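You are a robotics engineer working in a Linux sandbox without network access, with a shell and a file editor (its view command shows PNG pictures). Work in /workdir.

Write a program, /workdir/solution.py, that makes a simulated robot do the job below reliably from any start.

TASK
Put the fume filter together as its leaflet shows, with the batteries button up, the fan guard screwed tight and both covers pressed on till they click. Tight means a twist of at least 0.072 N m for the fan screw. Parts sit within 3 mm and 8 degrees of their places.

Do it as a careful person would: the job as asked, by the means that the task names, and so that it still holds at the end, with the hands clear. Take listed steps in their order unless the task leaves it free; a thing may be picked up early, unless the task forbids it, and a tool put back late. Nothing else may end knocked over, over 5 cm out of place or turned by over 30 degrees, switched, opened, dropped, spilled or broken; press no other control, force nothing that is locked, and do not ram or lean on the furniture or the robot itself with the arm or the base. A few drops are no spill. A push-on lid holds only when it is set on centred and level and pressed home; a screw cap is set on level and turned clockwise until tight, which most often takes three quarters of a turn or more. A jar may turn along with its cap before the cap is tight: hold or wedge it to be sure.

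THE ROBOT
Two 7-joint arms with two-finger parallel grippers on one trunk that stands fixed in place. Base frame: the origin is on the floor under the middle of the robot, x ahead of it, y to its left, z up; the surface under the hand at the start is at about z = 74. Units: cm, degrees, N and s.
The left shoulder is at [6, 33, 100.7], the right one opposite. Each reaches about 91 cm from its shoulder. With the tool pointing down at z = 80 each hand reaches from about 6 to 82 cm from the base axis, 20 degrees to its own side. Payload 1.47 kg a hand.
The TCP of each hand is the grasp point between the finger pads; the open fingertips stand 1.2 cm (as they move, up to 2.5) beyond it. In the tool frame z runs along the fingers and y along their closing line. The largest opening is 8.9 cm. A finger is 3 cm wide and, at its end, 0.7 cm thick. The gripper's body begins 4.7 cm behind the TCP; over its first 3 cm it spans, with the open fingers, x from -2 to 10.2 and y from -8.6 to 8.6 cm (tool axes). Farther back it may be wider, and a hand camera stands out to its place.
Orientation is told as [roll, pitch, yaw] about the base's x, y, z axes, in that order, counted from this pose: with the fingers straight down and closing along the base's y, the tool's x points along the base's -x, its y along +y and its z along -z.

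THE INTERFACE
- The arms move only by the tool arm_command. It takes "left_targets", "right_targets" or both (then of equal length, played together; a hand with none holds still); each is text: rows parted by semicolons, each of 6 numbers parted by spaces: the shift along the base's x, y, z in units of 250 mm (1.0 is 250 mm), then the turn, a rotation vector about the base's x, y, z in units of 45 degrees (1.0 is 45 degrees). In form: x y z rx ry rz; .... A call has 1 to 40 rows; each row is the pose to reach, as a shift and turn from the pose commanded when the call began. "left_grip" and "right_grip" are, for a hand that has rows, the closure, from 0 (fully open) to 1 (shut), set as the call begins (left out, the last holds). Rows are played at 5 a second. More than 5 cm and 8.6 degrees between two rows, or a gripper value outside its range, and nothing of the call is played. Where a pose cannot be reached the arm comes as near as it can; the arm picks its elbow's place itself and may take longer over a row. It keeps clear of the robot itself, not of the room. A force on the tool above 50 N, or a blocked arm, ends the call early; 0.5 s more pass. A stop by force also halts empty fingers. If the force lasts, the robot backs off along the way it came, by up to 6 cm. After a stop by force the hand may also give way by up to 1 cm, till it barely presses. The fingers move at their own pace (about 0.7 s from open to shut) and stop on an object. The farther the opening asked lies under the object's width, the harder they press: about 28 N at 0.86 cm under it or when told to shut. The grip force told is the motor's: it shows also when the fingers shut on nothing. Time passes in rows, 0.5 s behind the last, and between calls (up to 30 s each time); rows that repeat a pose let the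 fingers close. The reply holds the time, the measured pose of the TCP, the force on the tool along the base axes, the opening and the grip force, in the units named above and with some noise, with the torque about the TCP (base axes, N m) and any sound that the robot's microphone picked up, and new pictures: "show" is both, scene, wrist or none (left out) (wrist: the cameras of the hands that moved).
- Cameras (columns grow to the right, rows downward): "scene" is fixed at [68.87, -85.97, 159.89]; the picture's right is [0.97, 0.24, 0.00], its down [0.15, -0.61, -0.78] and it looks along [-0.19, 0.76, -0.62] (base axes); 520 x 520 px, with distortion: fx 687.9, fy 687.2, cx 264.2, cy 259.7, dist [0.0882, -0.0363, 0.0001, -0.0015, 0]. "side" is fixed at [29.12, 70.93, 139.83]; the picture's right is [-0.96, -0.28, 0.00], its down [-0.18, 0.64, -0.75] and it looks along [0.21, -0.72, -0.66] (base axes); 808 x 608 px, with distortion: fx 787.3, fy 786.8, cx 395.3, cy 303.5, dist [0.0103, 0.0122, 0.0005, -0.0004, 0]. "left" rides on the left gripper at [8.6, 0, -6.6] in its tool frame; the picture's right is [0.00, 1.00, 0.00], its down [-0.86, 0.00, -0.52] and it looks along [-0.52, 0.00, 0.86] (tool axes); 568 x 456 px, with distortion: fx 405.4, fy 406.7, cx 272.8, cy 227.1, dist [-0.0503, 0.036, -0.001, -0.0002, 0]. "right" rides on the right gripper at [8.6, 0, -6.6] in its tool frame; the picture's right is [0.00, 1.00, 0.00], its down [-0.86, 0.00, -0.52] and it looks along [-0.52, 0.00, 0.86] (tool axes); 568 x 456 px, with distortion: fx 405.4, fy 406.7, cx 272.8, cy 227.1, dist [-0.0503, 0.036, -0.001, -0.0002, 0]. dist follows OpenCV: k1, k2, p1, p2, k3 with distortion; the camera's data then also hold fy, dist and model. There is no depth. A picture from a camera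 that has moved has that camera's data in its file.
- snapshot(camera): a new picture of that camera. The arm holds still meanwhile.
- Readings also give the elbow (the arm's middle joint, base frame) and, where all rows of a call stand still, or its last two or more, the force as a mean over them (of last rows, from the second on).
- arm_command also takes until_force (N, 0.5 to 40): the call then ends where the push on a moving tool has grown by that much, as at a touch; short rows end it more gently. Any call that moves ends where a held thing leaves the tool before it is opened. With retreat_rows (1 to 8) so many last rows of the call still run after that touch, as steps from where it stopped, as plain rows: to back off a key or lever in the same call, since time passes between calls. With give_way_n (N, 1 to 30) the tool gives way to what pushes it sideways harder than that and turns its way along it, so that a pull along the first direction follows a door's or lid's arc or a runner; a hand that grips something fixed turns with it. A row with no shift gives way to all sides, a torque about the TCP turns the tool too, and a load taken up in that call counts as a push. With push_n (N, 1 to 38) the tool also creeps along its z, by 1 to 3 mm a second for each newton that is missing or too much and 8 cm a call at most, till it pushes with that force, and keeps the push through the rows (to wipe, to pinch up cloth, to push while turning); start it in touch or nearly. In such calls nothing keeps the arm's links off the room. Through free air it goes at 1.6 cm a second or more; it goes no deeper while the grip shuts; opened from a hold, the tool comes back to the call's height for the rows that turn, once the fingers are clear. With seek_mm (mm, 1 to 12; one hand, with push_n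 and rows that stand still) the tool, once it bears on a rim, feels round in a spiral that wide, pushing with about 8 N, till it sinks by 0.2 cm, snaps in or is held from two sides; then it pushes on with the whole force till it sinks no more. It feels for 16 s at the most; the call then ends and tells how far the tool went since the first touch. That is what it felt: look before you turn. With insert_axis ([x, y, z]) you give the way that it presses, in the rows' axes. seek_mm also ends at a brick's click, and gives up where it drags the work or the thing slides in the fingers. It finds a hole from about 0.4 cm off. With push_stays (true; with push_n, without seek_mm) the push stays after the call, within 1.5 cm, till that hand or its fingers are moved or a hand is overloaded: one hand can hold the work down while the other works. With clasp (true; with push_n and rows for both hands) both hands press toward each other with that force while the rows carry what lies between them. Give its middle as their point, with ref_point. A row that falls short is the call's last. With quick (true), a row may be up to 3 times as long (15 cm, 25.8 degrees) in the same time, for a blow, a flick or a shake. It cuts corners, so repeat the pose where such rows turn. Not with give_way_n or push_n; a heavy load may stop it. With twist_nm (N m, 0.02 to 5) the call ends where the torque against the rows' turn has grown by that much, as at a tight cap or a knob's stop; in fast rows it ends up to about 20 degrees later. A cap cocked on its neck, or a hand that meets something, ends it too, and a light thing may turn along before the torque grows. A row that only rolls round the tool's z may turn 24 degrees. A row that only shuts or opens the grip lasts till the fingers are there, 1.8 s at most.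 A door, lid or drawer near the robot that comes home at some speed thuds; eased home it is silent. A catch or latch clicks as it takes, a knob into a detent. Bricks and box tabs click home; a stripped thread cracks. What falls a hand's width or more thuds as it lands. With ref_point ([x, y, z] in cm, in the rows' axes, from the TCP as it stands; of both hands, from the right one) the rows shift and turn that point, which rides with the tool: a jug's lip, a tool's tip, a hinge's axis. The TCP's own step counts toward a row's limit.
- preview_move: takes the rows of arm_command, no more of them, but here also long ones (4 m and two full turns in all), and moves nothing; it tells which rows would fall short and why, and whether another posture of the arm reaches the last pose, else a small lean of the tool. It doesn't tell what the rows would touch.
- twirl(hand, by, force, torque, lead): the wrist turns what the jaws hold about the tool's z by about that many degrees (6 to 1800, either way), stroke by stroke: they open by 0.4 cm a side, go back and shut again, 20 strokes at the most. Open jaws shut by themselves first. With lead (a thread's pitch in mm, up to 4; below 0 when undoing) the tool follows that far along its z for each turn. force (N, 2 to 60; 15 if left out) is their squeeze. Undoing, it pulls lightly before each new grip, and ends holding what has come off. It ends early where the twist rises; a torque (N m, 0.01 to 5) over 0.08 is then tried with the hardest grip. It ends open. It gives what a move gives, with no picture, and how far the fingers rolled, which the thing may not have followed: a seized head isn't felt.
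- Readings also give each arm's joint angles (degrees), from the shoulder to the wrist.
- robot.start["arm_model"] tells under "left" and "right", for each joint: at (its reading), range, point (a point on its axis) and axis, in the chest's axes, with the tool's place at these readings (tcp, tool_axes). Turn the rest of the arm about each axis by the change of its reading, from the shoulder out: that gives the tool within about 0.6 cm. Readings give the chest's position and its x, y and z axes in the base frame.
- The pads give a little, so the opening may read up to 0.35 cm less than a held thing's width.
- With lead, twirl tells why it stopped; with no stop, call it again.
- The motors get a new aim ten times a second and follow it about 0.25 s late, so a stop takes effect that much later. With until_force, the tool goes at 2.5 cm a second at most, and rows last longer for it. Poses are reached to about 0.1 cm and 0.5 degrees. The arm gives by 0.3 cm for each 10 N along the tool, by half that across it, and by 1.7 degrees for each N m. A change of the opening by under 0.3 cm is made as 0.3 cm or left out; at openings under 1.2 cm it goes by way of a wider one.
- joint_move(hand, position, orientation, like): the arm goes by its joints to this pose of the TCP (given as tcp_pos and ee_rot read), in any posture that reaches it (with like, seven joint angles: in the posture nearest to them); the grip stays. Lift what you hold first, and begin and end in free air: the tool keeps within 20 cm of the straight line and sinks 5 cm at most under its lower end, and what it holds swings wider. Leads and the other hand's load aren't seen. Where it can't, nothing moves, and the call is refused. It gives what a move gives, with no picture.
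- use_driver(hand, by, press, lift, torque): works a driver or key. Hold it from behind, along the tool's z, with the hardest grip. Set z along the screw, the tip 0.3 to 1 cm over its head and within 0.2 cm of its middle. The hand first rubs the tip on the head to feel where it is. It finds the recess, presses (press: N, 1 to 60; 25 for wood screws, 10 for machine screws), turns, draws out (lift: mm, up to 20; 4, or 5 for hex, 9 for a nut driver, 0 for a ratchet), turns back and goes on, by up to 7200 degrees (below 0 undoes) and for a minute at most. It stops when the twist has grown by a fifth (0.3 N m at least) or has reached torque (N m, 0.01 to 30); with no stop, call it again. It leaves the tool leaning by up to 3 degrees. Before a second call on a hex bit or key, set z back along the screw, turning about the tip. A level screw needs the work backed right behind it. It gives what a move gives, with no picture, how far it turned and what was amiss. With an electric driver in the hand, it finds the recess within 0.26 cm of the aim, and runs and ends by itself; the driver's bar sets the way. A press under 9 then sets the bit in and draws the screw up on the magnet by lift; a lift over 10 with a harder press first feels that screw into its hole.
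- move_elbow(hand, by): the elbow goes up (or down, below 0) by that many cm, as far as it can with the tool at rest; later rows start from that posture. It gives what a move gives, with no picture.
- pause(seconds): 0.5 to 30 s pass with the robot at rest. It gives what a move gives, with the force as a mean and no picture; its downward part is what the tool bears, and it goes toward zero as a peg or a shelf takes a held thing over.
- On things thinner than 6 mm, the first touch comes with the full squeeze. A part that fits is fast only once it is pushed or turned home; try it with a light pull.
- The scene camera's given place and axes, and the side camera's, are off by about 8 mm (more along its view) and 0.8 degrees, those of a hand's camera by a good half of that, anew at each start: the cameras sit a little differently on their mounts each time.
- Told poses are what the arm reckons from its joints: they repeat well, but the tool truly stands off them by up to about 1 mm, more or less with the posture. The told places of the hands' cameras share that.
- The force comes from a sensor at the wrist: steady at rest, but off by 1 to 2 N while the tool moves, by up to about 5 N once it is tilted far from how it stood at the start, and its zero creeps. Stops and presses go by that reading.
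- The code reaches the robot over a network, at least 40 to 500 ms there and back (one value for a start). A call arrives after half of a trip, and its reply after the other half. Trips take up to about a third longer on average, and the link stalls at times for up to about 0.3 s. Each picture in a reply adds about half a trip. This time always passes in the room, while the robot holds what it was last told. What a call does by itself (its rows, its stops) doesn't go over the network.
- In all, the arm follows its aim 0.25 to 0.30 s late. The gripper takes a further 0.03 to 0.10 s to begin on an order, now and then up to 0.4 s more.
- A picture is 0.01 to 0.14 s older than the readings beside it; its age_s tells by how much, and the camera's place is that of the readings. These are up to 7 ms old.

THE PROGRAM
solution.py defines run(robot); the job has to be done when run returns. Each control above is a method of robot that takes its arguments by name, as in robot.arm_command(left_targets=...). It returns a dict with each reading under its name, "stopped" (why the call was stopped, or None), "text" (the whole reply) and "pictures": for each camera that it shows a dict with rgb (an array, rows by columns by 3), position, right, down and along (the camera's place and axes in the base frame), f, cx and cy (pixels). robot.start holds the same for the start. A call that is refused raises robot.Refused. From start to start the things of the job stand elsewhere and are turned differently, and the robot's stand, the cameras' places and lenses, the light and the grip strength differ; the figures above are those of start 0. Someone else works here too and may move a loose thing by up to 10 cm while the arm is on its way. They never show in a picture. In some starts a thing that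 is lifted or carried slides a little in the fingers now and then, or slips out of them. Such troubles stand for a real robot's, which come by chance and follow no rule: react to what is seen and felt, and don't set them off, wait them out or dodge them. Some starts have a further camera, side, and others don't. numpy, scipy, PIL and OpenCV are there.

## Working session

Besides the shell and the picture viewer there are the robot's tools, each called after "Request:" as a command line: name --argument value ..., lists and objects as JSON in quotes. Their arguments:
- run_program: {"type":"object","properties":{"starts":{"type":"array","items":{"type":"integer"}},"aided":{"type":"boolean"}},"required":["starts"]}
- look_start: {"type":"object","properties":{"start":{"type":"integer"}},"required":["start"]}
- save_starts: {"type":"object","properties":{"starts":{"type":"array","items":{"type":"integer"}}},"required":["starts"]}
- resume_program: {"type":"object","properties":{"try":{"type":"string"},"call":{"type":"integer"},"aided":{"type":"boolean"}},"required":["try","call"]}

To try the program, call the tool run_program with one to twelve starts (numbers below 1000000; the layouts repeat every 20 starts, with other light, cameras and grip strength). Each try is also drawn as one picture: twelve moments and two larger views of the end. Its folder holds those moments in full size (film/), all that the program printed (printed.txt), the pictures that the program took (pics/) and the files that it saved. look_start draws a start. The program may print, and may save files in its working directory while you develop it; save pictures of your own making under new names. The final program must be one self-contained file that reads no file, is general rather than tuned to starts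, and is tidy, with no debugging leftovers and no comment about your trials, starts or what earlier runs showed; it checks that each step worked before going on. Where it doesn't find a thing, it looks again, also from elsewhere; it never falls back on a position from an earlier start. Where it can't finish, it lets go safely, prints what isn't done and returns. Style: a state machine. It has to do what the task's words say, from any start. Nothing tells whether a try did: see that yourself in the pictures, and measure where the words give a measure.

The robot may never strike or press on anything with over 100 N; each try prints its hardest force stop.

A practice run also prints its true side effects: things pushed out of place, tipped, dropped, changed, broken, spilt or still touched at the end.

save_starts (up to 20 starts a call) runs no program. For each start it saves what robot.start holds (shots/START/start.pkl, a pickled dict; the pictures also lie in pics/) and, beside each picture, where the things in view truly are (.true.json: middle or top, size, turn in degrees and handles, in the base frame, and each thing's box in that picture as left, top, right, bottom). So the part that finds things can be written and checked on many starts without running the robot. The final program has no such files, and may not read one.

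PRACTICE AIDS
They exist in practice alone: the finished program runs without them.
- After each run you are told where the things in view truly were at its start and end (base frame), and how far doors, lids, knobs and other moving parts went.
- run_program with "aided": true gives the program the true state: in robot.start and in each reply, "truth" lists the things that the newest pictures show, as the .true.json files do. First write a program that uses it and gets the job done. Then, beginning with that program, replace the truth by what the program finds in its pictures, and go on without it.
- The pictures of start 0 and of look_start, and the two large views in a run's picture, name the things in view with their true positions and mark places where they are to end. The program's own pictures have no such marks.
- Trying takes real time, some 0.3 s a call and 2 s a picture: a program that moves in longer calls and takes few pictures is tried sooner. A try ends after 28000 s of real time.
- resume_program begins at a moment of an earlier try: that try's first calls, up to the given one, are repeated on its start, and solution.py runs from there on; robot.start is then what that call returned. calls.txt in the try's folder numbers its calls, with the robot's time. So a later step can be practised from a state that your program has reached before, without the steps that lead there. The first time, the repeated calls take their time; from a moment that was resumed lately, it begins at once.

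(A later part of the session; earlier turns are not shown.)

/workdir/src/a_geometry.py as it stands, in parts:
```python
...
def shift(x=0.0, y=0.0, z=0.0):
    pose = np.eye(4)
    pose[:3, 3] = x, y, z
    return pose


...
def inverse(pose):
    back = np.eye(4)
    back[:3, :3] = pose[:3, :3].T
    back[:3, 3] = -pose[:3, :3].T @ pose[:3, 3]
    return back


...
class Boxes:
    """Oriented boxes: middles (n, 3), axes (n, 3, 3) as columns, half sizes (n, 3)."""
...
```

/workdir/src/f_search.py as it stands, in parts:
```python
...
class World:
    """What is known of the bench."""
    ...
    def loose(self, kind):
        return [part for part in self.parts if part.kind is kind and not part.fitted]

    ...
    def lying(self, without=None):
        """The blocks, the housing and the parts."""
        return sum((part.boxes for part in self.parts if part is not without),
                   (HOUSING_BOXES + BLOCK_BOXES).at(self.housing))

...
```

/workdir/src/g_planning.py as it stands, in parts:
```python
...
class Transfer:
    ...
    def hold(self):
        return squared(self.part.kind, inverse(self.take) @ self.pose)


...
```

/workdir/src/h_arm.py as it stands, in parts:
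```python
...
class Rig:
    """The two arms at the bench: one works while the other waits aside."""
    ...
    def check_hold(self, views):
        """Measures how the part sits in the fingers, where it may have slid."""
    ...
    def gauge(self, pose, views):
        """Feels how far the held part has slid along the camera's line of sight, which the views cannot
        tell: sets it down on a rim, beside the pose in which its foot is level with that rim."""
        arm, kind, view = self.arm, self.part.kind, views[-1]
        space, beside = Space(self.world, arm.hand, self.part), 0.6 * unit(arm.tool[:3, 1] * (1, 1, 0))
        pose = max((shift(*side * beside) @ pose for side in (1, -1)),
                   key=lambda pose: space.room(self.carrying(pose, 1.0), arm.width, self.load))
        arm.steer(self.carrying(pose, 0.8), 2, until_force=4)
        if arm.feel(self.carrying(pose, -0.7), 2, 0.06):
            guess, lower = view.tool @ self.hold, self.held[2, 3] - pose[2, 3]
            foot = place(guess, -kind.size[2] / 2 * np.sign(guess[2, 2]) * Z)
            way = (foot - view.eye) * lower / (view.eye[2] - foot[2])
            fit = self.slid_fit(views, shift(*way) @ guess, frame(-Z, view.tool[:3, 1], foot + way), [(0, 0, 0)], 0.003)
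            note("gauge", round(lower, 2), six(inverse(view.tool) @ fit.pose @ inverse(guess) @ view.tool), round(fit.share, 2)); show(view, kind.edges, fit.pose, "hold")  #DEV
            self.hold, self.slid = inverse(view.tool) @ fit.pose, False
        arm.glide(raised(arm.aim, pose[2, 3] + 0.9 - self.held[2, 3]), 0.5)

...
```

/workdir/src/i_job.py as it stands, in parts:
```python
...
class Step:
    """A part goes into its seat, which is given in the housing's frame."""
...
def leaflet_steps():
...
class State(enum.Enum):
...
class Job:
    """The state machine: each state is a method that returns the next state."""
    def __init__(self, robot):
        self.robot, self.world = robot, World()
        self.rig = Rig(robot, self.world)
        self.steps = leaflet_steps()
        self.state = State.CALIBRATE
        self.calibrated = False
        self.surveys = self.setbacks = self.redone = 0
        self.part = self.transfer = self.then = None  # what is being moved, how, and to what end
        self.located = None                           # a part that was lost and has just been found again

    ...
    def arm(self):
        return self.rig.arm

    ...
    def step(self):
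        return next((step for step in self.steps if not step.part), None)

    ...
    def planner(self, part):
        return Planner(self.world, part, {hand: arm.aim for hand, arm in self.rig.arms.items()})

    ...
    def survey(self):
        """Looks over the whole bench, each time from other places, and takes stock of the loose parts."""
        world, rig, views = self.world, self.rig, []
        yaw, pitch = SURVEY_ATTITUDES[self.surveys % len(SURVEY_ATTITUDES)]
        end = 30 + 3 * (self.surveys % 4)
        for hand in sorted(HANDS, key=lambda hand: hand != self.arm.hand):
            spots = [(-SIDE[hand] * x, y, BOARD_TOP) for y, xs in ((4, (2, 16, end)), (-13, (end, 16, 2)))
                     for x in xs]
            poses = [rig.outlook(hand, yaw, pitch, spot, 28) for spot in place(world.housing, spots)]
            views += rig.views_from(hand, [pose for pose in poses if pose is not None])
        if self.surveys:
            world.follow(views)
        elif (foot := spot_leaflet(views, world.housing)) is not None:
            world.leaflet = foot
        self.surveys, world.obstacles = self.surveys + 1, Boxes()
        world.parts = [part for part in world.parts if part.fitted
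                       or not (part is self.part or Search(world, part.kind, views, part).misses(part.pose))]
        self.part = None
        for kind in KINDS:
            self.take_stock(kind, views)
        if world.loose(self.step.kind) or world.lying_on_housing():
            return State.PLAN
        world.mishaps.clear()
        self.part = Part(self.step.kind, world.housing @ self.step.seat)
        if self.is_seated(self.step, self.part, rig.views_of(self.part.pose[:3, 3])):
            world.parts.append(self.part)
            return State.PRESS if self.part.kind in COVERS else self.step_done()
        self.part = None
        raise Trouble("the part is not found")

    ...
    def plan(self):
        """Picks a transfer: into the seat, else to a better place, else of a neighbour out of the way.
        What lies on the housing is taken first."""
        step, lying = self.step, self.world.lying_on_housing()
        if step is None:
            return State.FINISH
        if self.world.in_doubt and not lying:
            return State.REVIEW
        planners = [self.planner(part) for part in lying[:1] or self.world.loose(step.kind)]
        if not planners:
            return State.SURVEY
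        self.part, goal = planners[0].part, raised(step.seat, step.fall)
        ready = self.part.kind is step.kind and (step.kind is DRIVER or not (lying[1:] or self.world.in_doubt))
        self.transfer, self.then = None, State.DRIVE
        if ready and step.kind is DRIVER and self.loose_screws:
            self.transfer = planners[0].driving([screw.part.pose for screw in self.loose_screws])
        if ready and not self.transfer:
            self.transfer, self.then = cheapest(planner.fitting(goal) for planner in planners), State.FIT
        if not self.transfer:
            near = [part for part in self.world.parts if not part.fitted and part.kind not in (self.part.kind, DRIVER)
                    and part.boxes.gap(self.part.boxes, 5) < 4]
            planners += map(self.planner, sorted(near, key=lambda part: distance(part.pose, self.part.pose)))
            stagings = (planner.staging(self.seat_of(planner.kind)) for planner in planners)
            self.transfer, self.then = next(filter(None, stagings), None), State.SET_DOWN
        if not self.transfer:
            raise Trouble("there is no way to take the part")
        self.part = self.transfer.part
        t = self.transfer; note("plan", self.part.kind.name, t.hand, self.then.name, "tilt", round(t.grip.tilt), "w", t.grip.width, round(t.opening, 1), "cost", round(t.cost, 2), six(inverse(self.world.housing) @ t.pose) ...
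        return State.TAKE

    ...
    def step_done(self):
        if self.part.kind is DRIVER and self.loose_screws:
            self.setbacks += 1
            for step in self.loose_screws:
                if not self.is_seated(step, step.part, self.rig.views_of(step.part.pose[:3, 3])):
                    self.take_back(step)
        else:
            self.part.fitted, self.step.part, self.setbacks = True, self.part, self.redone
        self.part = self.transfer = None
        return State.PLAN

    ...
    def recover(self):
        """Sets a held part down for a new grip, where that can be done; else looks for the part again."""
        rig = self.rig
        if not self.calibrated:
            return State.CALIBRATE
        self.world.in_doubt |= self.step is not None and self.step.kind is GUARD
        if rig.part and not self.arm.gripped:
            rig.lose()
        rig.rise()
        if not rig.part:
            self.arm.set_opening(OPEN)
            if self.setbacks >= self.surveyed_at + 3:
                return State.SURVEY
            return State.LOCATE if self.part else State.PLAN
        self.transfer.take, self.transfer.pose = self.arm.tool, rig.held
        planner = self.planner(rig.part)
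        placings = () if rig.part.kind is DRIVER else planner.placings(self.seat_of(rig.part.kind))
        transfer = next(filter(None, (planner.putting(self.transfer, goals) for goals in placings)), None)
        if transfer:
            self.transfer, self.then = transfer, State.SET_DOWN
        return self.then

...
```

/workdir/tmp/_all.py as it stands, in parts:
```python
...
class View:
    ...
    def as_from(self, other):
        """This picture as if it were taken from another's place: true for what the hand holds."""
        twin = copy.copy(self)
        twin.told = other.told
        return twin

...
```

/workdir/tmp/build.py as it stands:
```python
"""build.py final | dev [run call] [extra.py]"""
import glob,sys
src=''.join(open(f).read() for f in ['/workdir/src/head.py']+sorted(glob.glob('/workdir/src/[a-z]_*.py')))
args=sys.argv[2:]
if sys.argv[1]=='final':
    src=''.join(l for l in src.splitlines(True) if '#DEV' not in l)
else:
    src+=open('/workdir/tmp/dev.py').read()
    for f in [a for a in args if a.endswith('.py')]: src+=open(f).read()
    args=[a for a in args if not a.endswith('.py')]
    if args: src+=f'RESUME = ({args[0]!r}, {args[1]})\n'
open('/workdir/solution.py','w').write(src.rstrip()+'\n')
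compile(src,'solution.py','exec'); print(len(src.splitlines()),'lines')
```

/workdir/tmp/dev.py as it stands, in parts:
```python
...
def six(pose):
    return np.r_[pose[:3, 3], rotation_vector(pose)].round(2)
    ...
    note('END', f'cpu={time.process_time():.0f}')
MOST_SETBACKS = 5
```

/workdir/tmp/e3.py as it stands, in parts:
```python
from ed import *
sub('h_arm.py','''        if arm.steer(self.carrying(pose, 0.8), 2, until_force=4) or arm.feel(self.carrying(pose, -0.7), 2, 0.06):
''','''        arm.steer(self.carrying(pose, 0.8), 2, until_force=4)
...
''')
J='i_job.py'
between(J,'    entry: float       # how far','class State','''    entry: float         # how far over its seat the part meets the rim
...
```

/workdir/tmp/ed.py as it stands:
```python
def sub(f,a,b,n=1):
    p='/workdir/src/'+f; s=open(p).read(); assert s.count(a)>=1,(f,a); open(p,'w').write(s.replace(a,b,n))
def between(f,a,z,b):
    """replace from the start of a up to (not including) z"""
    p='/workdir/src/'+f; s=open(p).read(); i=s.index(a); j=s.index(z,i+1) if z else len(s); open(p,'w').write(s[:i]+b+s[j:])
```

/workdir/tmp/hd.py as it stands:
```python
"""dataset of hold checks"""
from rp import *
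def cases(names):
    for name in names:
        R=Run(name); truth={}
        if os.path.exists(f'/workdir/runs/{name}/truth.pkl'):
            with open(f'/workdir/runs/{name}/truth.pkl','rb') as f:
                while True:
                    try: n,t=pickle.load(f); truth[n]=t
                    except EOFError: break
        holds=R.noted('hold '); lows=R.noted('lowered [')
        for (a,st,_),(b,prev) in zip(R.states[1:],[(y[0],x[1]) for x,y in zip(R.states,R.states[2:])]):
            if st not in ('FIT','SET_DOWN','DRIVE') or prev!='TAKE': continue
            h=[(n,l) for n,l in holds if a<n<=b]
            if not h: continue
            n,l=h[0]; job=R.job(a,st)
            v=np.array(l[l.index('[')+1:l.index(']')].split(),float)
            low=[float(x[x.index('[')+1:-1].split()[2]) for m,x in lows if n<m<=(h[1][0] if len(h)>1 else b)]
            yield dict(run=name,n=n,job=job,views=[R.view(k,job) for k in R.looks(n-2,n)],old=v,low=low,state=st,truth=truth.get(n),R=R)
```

```bash
cd /workdir/tmp; cat > e4.py <<'EOF'
from ed import *
J='i_job.py'
sub(J,'''            if self.setbacks >= self.surveyed_at + 3:
                return State.SURVEY
''','')
sub(J,'''        self.surveys = self.setbacks = self.redone = 0
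''','''        self.surveys = self.setbacks = self.redone = 0
        self.survey_due = 3                           # at so many setbacks all is looked over anew
''')
sub(J,'''        self.surveys, world.obstacles = self.surveys + 1, Boxes()
''','''        self.surveys, self.survey_due, world.obstacles = self.surveys + 1, self.setbacks + 3, Boxes()
''')
sub(J,'''        if self.world.in_doubt and not lying:
            return State.REVIEW
        planners = [self.planner(part) for part in lying[:1] or self.world.loose(step.kind)]
        if not planners:
            return State.SURVEY
''','''        if self.world.in_doubt and not lying:
            return State.REVIEW
        planners = [self.planner(part) for part in lying[:1] or self.world.loose(step.kind)]
        if not planners or self.setbacks >= self.survey_due:
            self.part = None
            return State.SURVEY
''')
sub(J,'''self.part.fitted, self.step.part, self.setbacks = True, self.part, self.redone
''','''self.part.fitted, self.step.part = True, self.part
            self.setbacks, self.survey_due = self.redone, self.redone + 3
''')
EOF
python3 e4.py
cat >> dev.py <<'EOF'
Job.redone, Job.survey_due, World.obstacles, World.in_doubt, Rig.slid, Step.presses = 0, 3, Boxes(), False, False, 0
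def upgrade(job):
    for old, new in zip(job.steps, leaflet_steps()): old.slack, old.entry = new.slack, new.entry
    return job
_load_job = load_job
def load_job(*a, **k): return upgrade(_load_job(*a, **k))
EOF
sed -i 's/^MOST_SETBACKS = 5/MOST_SETBACKS = 7/' dev.py
cat > h_c.py <<'EOF'
from hd import *
import time
names=[os.path.basename(p) for p in sorted(glob.glob('/workdir/runs/032_*'))]
for c in cases(names):
    job=c['job']; rig=job.rig; kind=rig.part.kind
    view=c['views'][-1]; views=[o.as_from(view) for o in c['views']]
    rig.arm.reading=dict(rig.arm.reading); rig.arm.reading[rig.arm.hand+'_grip_width']=view.width
    h0=rig.hold.copy(); t0=time.time(); rig.slid=False
    rig.check_hold(views); dt=time.time()-t0
    if rig.slid or not rig.hold_seen: print(c['run'][9:],c['n'],kind.name[:7],c['state'][:3],rig.slid,rig.hold_seen,six(rig.hold@inverse(h0)),c['low'],f'{dt:.1f}s',flush=True)
print('done')
EOF
OMP_NUM_THREADS=1 timeout 560 python3 h_c.py
```

```text
29 152 battery FIT True True [-0.24  0.05 -0.2  -0.22 -0.45 -0.02] [3.75, 0.24] 1.5s
29 176 yellow  FIT True True [-0.44  0.07  0.13  0.13  1.05 -0.18] [0.66, 0.31] 1.5s
29 219 carbon  FIT True True [-0.34 -0.   -0.17  0.07  0.59 -0.04] [3.6, 0.03] 1.7s
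29 270 fan FIT True True [-0.42 -0.02  0.14 -0.07  1.29 -0.14] [0.71, 0.17] 2.0s
29 295 fan gua FIT True True [-0.07 -0.    0.5  -0.06 -0.17 -0.07] [0.53, 0.02] 2.8s
29 404 screw FIT True True [ 0.13  0.04  0.12 -0.07  0.    0.04] [0.15, 0.04] 0.3s
29 428 screwdr DRI True True [-0.29 -0.   -0.22 -0.1   0.32  0.01] [] 4.2s
30 270 screw SET True True [ 0.17  0.03 -0.13 -0.02 -0.02  0.21] [0.01] 0.3s
31 334 screw SET True True [-0.    0.11 -0.   -0.01  0.    0.08] [0.02] 0.3s
31 367 screw FIT True True [-0.02 -0.03 -0.02 -0.01  0.01  0.01] [0.77, 0.77, 0.09, 0.05] 0.3s
32 170 carbon  FIT True True [ 0.07 -0.    0.01  0.01 -1.1  -0.02] [3.58, -0.02] 1.4s
32 329 screw SET True True [-0.26  0.11 -0.26  0.01 -0.    0.02] [0.05] 0.3s
32 479 screwdr FIT True True [-0.02 -0.    0.04 -0.03  1.47 -0.05] [3.14, 1.99] 3.8s
35 259 screw SET True True [-0.64  0.05 -0.56  0.01 -0.01  0.06] [0.08] 0.3s
37 134 battery FIT True True [-0.14  0.01 -0.14 -0.41 -1.12  0.02] [3.95, 3.69] 1.5s
37 189 battery FIT True True [-0.07  0.02 -0.08 -0.22 -0.59  0.01] [3.72, 0.22] 1.5s
37 213 yellow  FIT True True [-0.14 -0.   -0.13 -0.2  -0.67  0.12] [3.93, 0.3] 1.4s
37 251 carbon  FIT True True [ 0.02  0.01 -0.21 -0.04 -0.98 -0.04] [3.79, 0.19] 1.4s
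37 275 carbon  FIT True True [-0.36 -0.   -0.16  0.07  1.35 -0.04] [3.55, 3.59] 1.4s
37 352 fan FIT True True [-0.    0.01  0.42  0.07 -0.44 -0.  ] [0.31, -0.07] 1.8s
37 407 fan gua FIT True True [-0.2  -0.01 -0.01  0.1  -0.04 -0.02] [0.76, 0.33] 2.6s
37 489 screw SET True True [-0.45  0.02 -0.46 -0.    0.01  0.08] [0.01] 0.3s
37 560 screwdr DRI True True [-0.15 -0.01 -0.44  0.1  -0.93  0.01] [] 4.1s
37 728 blue co FIT True True [-0.23  0.   -0.14  0.03  0.78 -0.33] [2.66] 1.7s
37 840 blue co FIT True True [-0.19  0.01 -0.22  0.26  0.66 -0.41] [2.62] 1.8s
38 106 battery FIT True True [-0.34 -0.01  0.16 -0.36 -0.21 -0.01] [3.75, 2.83] 1.5s
done
```

```bash
cd /workdir/tmp; cat > e5.py <<'EOF'
from ed import *
sub('h_arm.py','''        pose = max((shift(*side * beside) @ pose for side in (1, -1)),
''','''        outward = np.copysign(1, beside @ (pose - self.world.housing)[:3, 3])
        pose = max((shift(*side * beside) @ pose for side in (outward, -outward)),
''')
EOF
python3 e5.py; python3 build.py dev
```

```text
2597 lines
```

Request:
run_program --starts '[37,29,38,32]' --aided true

```text
start 37: the program ran to its end; ended at 1967 s after 764 calls; force stops 0; side effects: none; picture: runs/035_start37/film.png
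truly, at the start (base frame, cm): green battery middle [31.0, 25.1, 77.5], turned -122.0 degrees; green battery middle [49.3, 15.0, 77.5], turned -31.0 degrees; yellow dust filter middle [45.5, 29.0, 77.5], turned -90.0 degrees; carbon cartridge middle [32.6, -7.2, 77.5], turned 16.0 degrees; carbon cartridge middle [30.4, -0.9, 77.5], turned 47.0 degrees; filter fan middle [41.4, -3.8, 75.6], turned -113.0 degrees; fan guard middle [55.3, -31.6, 75.1], turned 96.0 degrees; fan screw middle [60.2, -3.8, 75.2], turned 5.0 degrees; fan screw middle [37.3, 5.8, 75.2], turned -70.0 degrees; green battery cover middle [60.8, 25.6, 76.1], turned -169.0 degrees; blue cartridge cover middle [36.6, 14.9, 76.1], turned 46.0 degrees; stubby screwdriver middle [42.0, -23.7, 79.7], turned 95.0 degrees; fume filter housing middle [51.5, 2.5, 76.9], turned -90.0 degrees; fume filter parts board middle [46.0, 2.5, 75.9], turned -90.0 degrees; fume filter leaflet middle [76.2, 1.9, 87.3], turned -88.0 degrees; folded teal t-shirt middle [47.6, 54.1, 76.9], turned -89.0 degrees
truly, at the end (base frame, cm): green battery middle [52.9, 9.2, 77.9], turned -118.0 degrees; green battery middle [50.5, 9.2, 77.9], turned 48.0 degrees; yellow dust filter middle [51.7, 6.2, 77.9], turned -90.0 degrees; carbon cartridge middle [51.7, 2.1, 77.9], turned 90.0 degrees; carbon cartridge middle [51.7, 4.2, 77.9], turned -90.0 degrees; filter fan middle [51.7, -3.7, 79.2], turned -90.0 degrees; fan guard middle [51.8, -3.7, 79.8], turned -90.0 degrees; fan screw middle [49.1, -3.8, 79.4], turned -68.0 degrees; fan screw middle [54.5, -3.7, 79.4], turned -44.0 degrees; green battery cover middle [51.7, 9.2, 79.7], turned 90.0 degrees; blue cartridge cover middle [51.7, 3.9, 79.7], turned 91.0 degrees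; folded teal t-shirt middle [47.6, 54.1, 76.9], turned -89.0 degrees; folded teal t-shirt middle [49.3, 54.6, 74.9], turned -91.0 degrees; stubby screwdriver middle [42.2, -24.4, 79.7], turned 76.0 degrees
take, screw: the fingers missed the part
set_down, screw: the part has left the fingers
The fume filter is put together.

start 29: the program ran to its end; ended at 2876 s after 1182 calls; force stops 2, the hardest at 58 N; side effects: none; picture: runs/035_start29/film.png
truly, at the start (base frame, cm): green battery middle [41.9, 9.8, 77.5], turned -111.0 degrees; green battery middle [61.6, 27.0, 77.5], turned 136.0 degrees; yellow dust filter middle [45.5, 34.0, 77.5], turned -90.0 degrees; carbon cartridge middle [43.9, 27.1, 77.5], turned 38.0 degrees; carbon cartridge middle [33.8, 28.6, 77.5], turned 153.0 degrees; filter fan middle [32.2, -7.2, 75.6], turned 0.0 degrees; fan guard middle [54.0, -24.7, 75.3], turned -168.0 degrees; fan screw middle [46.5, -7.9, 75.2], turned -39.0 degrees; fan screw middle [34.3, -0.6, 75.2], turned 130.0 degrees; green battery cover middle [32.3, 36.2, 76.1], turned 55.0 degrees; blue cartridge cover middle [31.2, 12.7, 76.1], turned 150.0 degrees; stubby screwdriver middle [42.0, -18.7, 79.7], turned 95.0 degrees; fume filter housing middle [51.5, 7.5, 76.9], turned -90.0 degrees; fume filter parts board middle [46.0, 7.5, 75.9], turned -90.0 degrees; folded teal t-shirt middle [47.6, 59.1, 76.9], turned -89.0 degrees; folded teal t-shirt middle [49.3, 59.6, 74.9], turned -91.0 degrees
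truly, at the end (base frame, cm): green battery middle [45.5, 22.6, 77.9], turned -79.0 degrees; green battery middle [43.1, 22.5, 77.9], turned -125.0 degrees; yellow dust filter middle [44.3, 19.6, 77.9], turned -89.0 degrees; carbon cartridge middle [44.4, 17.7, 77.9], turned 91.0 degrees; carbon cartridge middle [44.4, 15.5, 77.9], turned 91.0 degrees; filter fan middle [51.2, 2.1, 75.6], turned -89.0 degrees; fan guard middle [31.1, 11.8, 75.9], turned -122.0 degrees; fan screw middle [34.0, 12.3, 75.3], turned -19.0 degrees; fan screw middle [47.1, 13.5, 78.8], turned 56.0 degrees; green battery cover middle [28.0, 40.7, 76.1], turned 49.0 degrees; blue cartridge cover middle [26.4, 17.6, 76.1], turned 148.0 degrees; folded teal t-shirt middle [46.9, 60.9, 76.9], turned -86.0 degrees; folded teal t-shirt middle [47.8, 62.6, 74.9], turned -89.0 degrees
check, screw: the part is not seen in its seat
set_down, screw: something is in the way
check, screw: the part is not seen in its seat
survey, screw: the part is not found
survey, fan guard: the part is not found
check, fan: the part is not seen in its seat
Not done: fan, fan guard, screw, screw, screwdriver, blue cover, green cover, tightening a screw, tightening a screw

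start 38: the program ran to its end; ended at 1566 s after 661 calls; force stops 0; side effects: none; picture: runs/035_start38/film.png
truly, at the start (base frame, cm): green battery middle [66.9, 29.1, 77.5], turned 73.0 degrees; green battery middle [54.9, 10.8, 77.5], turned -140.0 degrees; yellow dust filter middle [55.5, 29.0, 77.5], turned -90.0 degrees; carbon cartridge middle [76.0, 28.0, 74.8], turned 160.0 degrees; carbon cartridge middle [44.2, -3.0, 77.5], turned -11.0 degrees; filter fan middle [50.0, -7.7, 75.6], turned 13.0 degrees; fan guard middle [70.2, -27.7, 75.3], turned 117.0 degrees; fan screw middle [45.2, 8.7, 75.2], turned 111.0 degrees; fan screw middle [45.0, -17.7, 75.2], turned 101.0 degrees; green battery cover middle [51.3, 6.1, 76.1], turned -83.0 degrees; blue cartridge cover middle [48.0, 19.2, 76.1], turned -95.0 degrees; stubby screwdriver middle [52.0, -23.6, 79.7], turned 95.0 degrees; fume filter parts board middle [56.0, 2.5, 75.9], turned -90.0 degrees; fume filter housing middle [61.5, 2.5, 76.9], turned -90.0 degrees
truly, at the end (base frame, cm): green battery middle [60.3, 10.0, 77.9], turned -132.0 degrees; yellow dust filter middle [61.4, 7.0, 77.9], turned -90.0 degrees; carbon cartridge middle [61.4, 2.9, 77.9], turned -90.0 degrees; carbon cartridge middle [61.4, 5.1, 77.9], turned -90.0 degrees; filter fan middle [61.4, -2.9, 79.2], turned 90.0 degrees; fan guard middle [61.3, -3.0, 79.8], turned 90.0 degrees; fan screw middle [64.1, -2.9, 79.4], turned -55.0 degrees; fan screw middle [58.7, -2.9, 79.4], turned 162.0 degrees; green battery cover middle [61.4, 10.0, 79.7], turned -90.0 degrees; blue cartridge cover middle [61.4, 4.7, 79.7], turned -90.0 degrees; folded teal t-shirt middle [57.6, 54.1, 76.9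], turned -89.0 degrees; folded teal t-shirt middle [59.3, 54.6, 74.9], turned -91.0 degrees; stubby screwdriver middle [52.0, -23.5, 79.7], turned 95.0 degrees
take, screw: the arm finds no way
The fume filter is put together.

start 32: the program ran to its end; ended at 1067 s after 516 calls; force stops 0; side effects: none; picture: runs/035_start32/film.png
truly, at the start (base frame, cm): green battery middle [45.9, 11.2, 77.5], turned 175.0 degrees; green battery middle [31.0, 8.1, 77.5], turned 109.0 degrees; yellow dust filter middle [45.5, 24.0, 77.5], turned -90.0 degrees; carbon cartridge middle [38.3, -8.8, 77.5], turned -176.0 degrees; carbon cartridge middle [41.7, 15.4, 77.5], turned 21.0 degrees; filter fan middle [59.7, -17.3, 75.6], turned -105.0 degrees; fan guard middle [60.5, -32.2, 75.3], turned 172.0 degrees; fan screw middle [63.1, -11.4, 74.8], turned -12.0 degrees; fan screw middle [31.5, -8.3, 75.2], turned -179.0 degrees; green battery cover middle [56.0, 19.6, 76.1], turned 30.0 degrees; blue cartridge cover middle [30.1, -2.0, 76.1], turned -124.0 degrees; stubby screwdriver middle [42.0, -28.7, 79.7], turned 95.0 degrees; fume filter housing middle [51.5, -2.5, 76.9], turned -90.0 degrees; fume filter parts board middle [46.0, -2.5, 75.9], turned -90.0 degrees; folded teal t-shirt middle [47.6, 49.1, 76.9], turned -89.0 degrees; fume filter leaflet middle [75.0, -2.5, 87.3], turned -90.0 degrees
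truly, at the end (base frame, cm): green battery middle [50.0, 5.0, 77.9], turned -124.0 degrees; green battery middle [52.5, 5.1, 77.9], turned 113.0 degrees; yellow dust filter middle [51.3, 2.0, 77.9], turned -89.0 degrees; carbon cartridge middle [51.3, -2.1, 77.9], turned -89.0 degrees; carbon cartridge middle [51.3, 0.1, 77.9], turned 91.0 degrees; filter fan middle [51.4, -7.9, 79.2], turned -90.0 degrees; fan guard middle [51.3, -7.9, 79.8], turned 90.0 degrees; fan screw middle [54.1, -7.8, 79.4], turned 4.0 degrees; fan screw middle [48.7, -7.9, 79.4], turned 115.0 degrees; green battery cover middle [51.3, 5.0, 79.7], turned 90.0 degrees; blue cartridge cover middle [51.3, -0.3, 79.7], turned -89.0 degrees; folded teal t-shirt middle [47.6, 49.1, 76.9], turned -89.0 degrees; stubby screwdriver middle [41.8, -28.5, 79.7], turned 72.0 degrees; folded teal t-shirt middle [49.3, 49.6, 74.9], turned -91.0 degrees
fit, carbon cartridge: the part has left the fingers
The fume filter is put together.
```

```bash
cd /workdir; grep -v "^  #" runs/035_start29/log.txt | grep -v "^housing\|^sight\|^at take\|^found" | awk '/== PLAN .* screw/{f=1} f' | cut -c1-170 | head -120
```

```text
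== PLAN @381 screw setbacks=0 cpu=144 wall=1023
plan screw left SET_DOWN tilt 84 w 0.9 1.8 cost 3.4 [  15.4    -5.05   -3.24 -112.61   14.88  124.99] [ -0.   -12.    -3.24   0.    84.     0.  ]
== TAKE @381 screw setbacks=0 cpu=147 wall=1026
== SET_DOWN @395 screw setbacks=0 cpu=148 wall=1058
hold screw [-0.14  0.05  0.25  0.15 -0.01 -0.01] 0.38 0.72 120 SLID
lowered [ 0.02  0.08  0.35 -0.02  0.13  0.11]
inspect screw (array([ -0.11, -11.91,  -3.24,  -2.39,  83.95,   2.57]), np.float64(0.8))
== PLAN @415 screw setbacks=0.5 cpu=150 wall=1109
plan screw left FIT tilt 28 w 0.9 2.7 cost 1.25 [ -0.11 -11.91  -3.24  -2.39  83.95   2.57] [  5.5   2.7   2.3   0.    0.  -90. ]
== TAKE @415 screw setbacks=0.5 cpu=150 wall=1109
== FIT @426 screw setbacks=0.5 cpu=151 wall=1135
hold screw [-0.13 -0.02  0.2  -0.05 -0.    0.  ] 0.47 0.75 106 SLID
guard [ 0.   -0.05 -0.    0.08  0.01  0.06] 0.94 92
gauge 0.46 [-0.66 -0.03  0.86  0.01  0.   -0.  ] 0.6
aimed [ 0.04  0.05  0.95 -0.01 -0.18  0.15]
lowered [ 0.05  0.03  0.72 -0.01 -0.08 -0.35]
peck [-0.07 -0.06  0.94 -0.1  -0.18  0.19]
lowered [-0.13 -0.02  0.73  0.17  0.32  0.15]
peck [ 0.16  0.    0.94 -0.01 -0.18  0.15]
lowered [ 0.18 -0.01  0.1  -0.01 -0.18  0.15]
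lowered [ 0.3   0.09 -0.04 -0.01 -0.18 -0.35]
== CHECK @457 screw setbacks=0.5 cpu=152 wall=1223
guard [ 0.    0.03  0.02 -0.14 -0.04  0.91] 0.99 289
hole 0.28
TROUBLE the part is not seen in its seat
== RECOVER @458 screw setbacks=1.5 cpu=152 wall=1224
== LOCATE @459 screw setbacks=1.5 cpu=152 wall=1226
guard [-0.01  0.06 -0.02  0.03  0.    0.14] 0.96 337
guard [-0.08 -0.01  0.01 -0.04 -0.06  0.18] 0.97 351
guard [ 0.06 -0.01 -0.01 -0.02  0.03  0.16] 0.91 346
guard [-0.02 -0.02 -0.02 -0.02 -0.02  0.11] 0.99 334
hole 0.36
inspect screw (array([ 19.69,  15.54,  -3.22,  17.09,  21.05, -76.75]), np.float64(0.9))
inspect screw (array([  5.72,   5.35,  -3.24, -62.75,  66.19,  69.59]), np.float64(1.02))
inspect screw (array([  5.66,   5.33,  -3.24, -61.  ,  67.22,  67.65]), np.float64(0.9))
== PLAN @502 screw setbacks=1.5 cpu=163 wall=1307
plan screw right SET_DOWN tilt 84 w 0.9 2.7 cost 2.02 [  5.66   5.33  -3.24 -61.    67.22  67.65] [ -0.   -12.    -3.24  21.95  81.93 -24.38]
== TAKE @502 screw setbacks=1.5 cpu=166 wall=1310
== SET_DOWN @513 screw setbacks=1.5 cpu=166 wall=1341
hold screw [-0.    0.01 -0.01  0.04  0.   -0.  ] 0.61 0.77 114 
lowered [-0.04  0.01  0.03  0.1  -0.13 -0.09]
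inspect screw (array([  8.17, -17.16,  -3.24,  21.25,  82.01, -23.67]), np.float64(0.75))
inspect screw (array([  8.28, -17.17,  -3.24,  18.7 ,  82.45, -20.84]), np.float64(0.79))
== PLAN @547 screw setbacks=2.0 cpu=171 wall=1424
plan screw right SET_DOWN tilt 84 w 0.9 2.7 cost 1.53 [  8.28 -17.17  -3.24  18.7   82.45 -20.84] [ -0.   -12.    -3.24  21.95  81.93 -24.38]
== TAKE @547 screw setbacks=2.0 cpu=174 wall=1427
== SET_DOWN @558 screw setbacks=2.0 cpu=175 wall=1454
hold screw [ 0.    0.02 -0.03  0.02  0.   -0.  ] 0.52 0.64 120 
lowered [ 0.07 -0.01  0.87 -0.44  0.13  0.34]
TROUBLE something is in the way
== RECOVER @565 screw setbacks=3.0 cpu=175 wall=1475
== SET_DOWN @566 screw setbacks=3.0 cpu=177 wall=1480
hold screw [-0.    0.01  0.02  0.03  0.   -0.  ] 0.55 0.66 120 
lowered [-0.06 -0.02  0.01  0.14 -0.26 -0.1 ]
inspect screw (array([  8.96, -18.13,  -3.24,  65.23,  64.52, -72.47]), np.float64(0.98))
== PLAN @589 screw setbacks=3.5 cpu=179 wall=1533
== SURVEY @589 screw setbacks=3.5 cpu=179 wall=1533
inspect screw (array([ -0.11, -12.05,  -3.24,  22.47,  81.78, -25.03]), np.float64(0.82))
== PLAN @618 screw setbacks=3.5 cpu=185 wall=1589
plan screw left FIT tilt 28 w 0.9 2.7 cost 1.08 [  8.96 -18.13  -3.24  65.23  64.53 -72.47] [  5.5   2.7   2.3   0.    0.  -90. ]
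== TAKE @618 screw setbacks=3.5 cpu=186 wall=1590
== FIT @630 screw setbacks=3.5 cpu=186 wall=1615
hold screw [ 0.    0.    0.01 -0.01 -0.    0.  ] 0.64 0.73 100 
guard [-0.04 -0.17 -0.01  0.05 -0.02  0.08] 0.94 90
aimed [ 0.01 -0.05  0.88  0.29  0.06  0.35]
lowered [ 0.06 -0.06  0.77  0.12 -0.14  0.35]
peck [-0.19 -0.01  0.88 -0.32  0.06  0.38]
lowered [-0.19  0.03  0.81 -0.32  0.06  0.38]
peck [ 0.17 -0.01  0.96  0.12 -0.14 -0.15]
lowered [ 0.15 -0.04  0.82 -0.32  0.06  0.38]
peck [-0.05 -0.14  0.91  0.12 -0.14 -0.15]
lowered [-0.08 -0.13  0.8   0.12 -0.04 -0.15]
peck [ 0.06  0.19  0.94  0.29  0.36 -0.15]
lowered [0.   0.2  0.82 0.11 0.36 0.05]
peck [-0.19  0.04  0.9  -0.15 -0.24  0.09]
lowered [-0.23  0.03  0.79 -0.15 -0.14  0.09]
peck [ 0.23  0.04  0.91  0.03  0.26 -0.01]
lowered [ 0.21 -0.02  0.81  0.03  0.26 -0.01]
peck [ 0.13 -0.03  0.97 -0.15 -0.24  0.09]
lowered [ 0.08 -0.04 -0.01 -0.06 -0.14  0.04]
lowered [ 0.21 -0.08  0.2  -0.06 -0.24  0.04]
== CHECK @686 screw setbacks=3.5 cpu=187 wall=1794
guard [ 0.41 -0.37  0.02  0.02 -0.03 -0.25] 0.16 309
TROUBLE the part is not seen in its seat
== RECOVER @687 screw setbacks=4.5 cpu=188 wall=1795
== LOCATE @688 screw setbacks=4.5 cpu=188 wall=1797
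guard [-0.18  0.13  0.01  0.01  0.    0.17] 0.08 332
guard [-0.03  0.2   0.01 -0.01 -0.01  1.25] 0.15 349
guard [-0.61  0.28 -0.01  0.01 -0.01  1.57] 0.12 352
guard [-0.22 -0.65  0.    0.    0.    2.49] 0.13 322
inspect screw (array([ -19.  ,   -6.24,   -2.63, -152.99,    2.6 ,   92.97]), np.float64(0.99))
inspect screw (array([-13.96,  -5.32,  -2.14, -16.59,  24.48,  66.65]), np.float64(0.05))
inspect screw (array([-20.58, -10.67,  -3.24, -19.68,  82.33,  21.77]), np.float64(0.63))
inspect screw (array([-17.02,  -6.81,  -3.24, -70.46,  61.14,  78.16]), np.float64(0.08))
== SURVEY @735 screw setbacks=4.5 cpu=266 wall=1976
driver [ 26.16  -9.58   1.14   1.74  -3.88 -21.52] 0.1634932748501525
inspect screwdriver (array([ -7.72, -10.07,  -1.78,  -0.08, -89.09,   0.24]), np.float64(0.27))
inspect screwdriver (array([-11.5 ,  -9.86,  -1.87,  68.35,  65.75,  70.42]), np.float64(0.27))
inspect screwdriver (array([ -2.77,  -9.2 ,  -1.51, 123.62,  -0.37, 129.56]), np.float64(0.33))
inspect blue cover (array([ -10.02,  -24.99,   -2.43,   -0.06,    0.07, -121.74]), np.float64(0.68))
inspect green cover (array([-33.18, -23.42,  -2.48,   1.52,  -0.35, 138.74]), np.float64(0.71))
inspect screw (array([   0.48,  -10.95,   -3.24,  111.26,   16.89, -123.53]), np.float64(0.45))
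inspect screw (array([  -4.49,  -21.49,   -3.24, -103.6 ,   28.44,  114.98]), np.float64(0.49))
inspect screw (array([   1.77,  -10.94,   -2.75,   80.21,   27.42, -121.97]), np.float64(0.45))
inspect screw (array([-16.74,  -9.49,  -3.24, -79.1 ,  54.53,  87.75]), np.float64(0.16))
inspect screw (array([   1.77,  -10.9 ,   -2.8 ,   75.48,   29.73, -118.81]), np.float64(0.47))
inspect screw (array([ -4.63, -24.18,  -3.66, -29.8 ,  48.23,  58.35]), np.float64(0.75))
inspect screw (array([  2.48,  -9.19,  -3.24,  72.5 ,  59.54, -80.54]), np.float64(0.71))
guard [-0.22 -0.13 -0.01 -0.01 -0.   -0.28] 0.08 342
guard [ 0.07  0.16 -0.01  0.02 -0.02  1.26] 0.15 356
guard [-0.58  0.24 -0.01 -0.    0.01  1.38] 0.12 352
guard [-0.18  0.21 -0.    0.02  0.    1.68] 0.09 348
TROUBLE the part is not found
== RECOVER @888 screw setbacks=5.5 cpu=734 wall=2906
== PLAN @889 screw setbacks=5.5 cpu=734 wall=2908
== REVIEW @889 screw setbacks=5.5 cpu=734 wall=2908
seated? [-0.11 -0.22 -0.23  0.19 -0.75  0.97] 0.06
inspect fan guard (array([-10.27,  -7.79,  -0.65,  36.66, -36.12, -76.11]), np.float64(0.4))
== SURVEY @907 fan guard setbacks=5.5 cpu=745 wall=2947
driver [26.5  -9.5   1.15  0.    0.    0.  ] 0.0
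```

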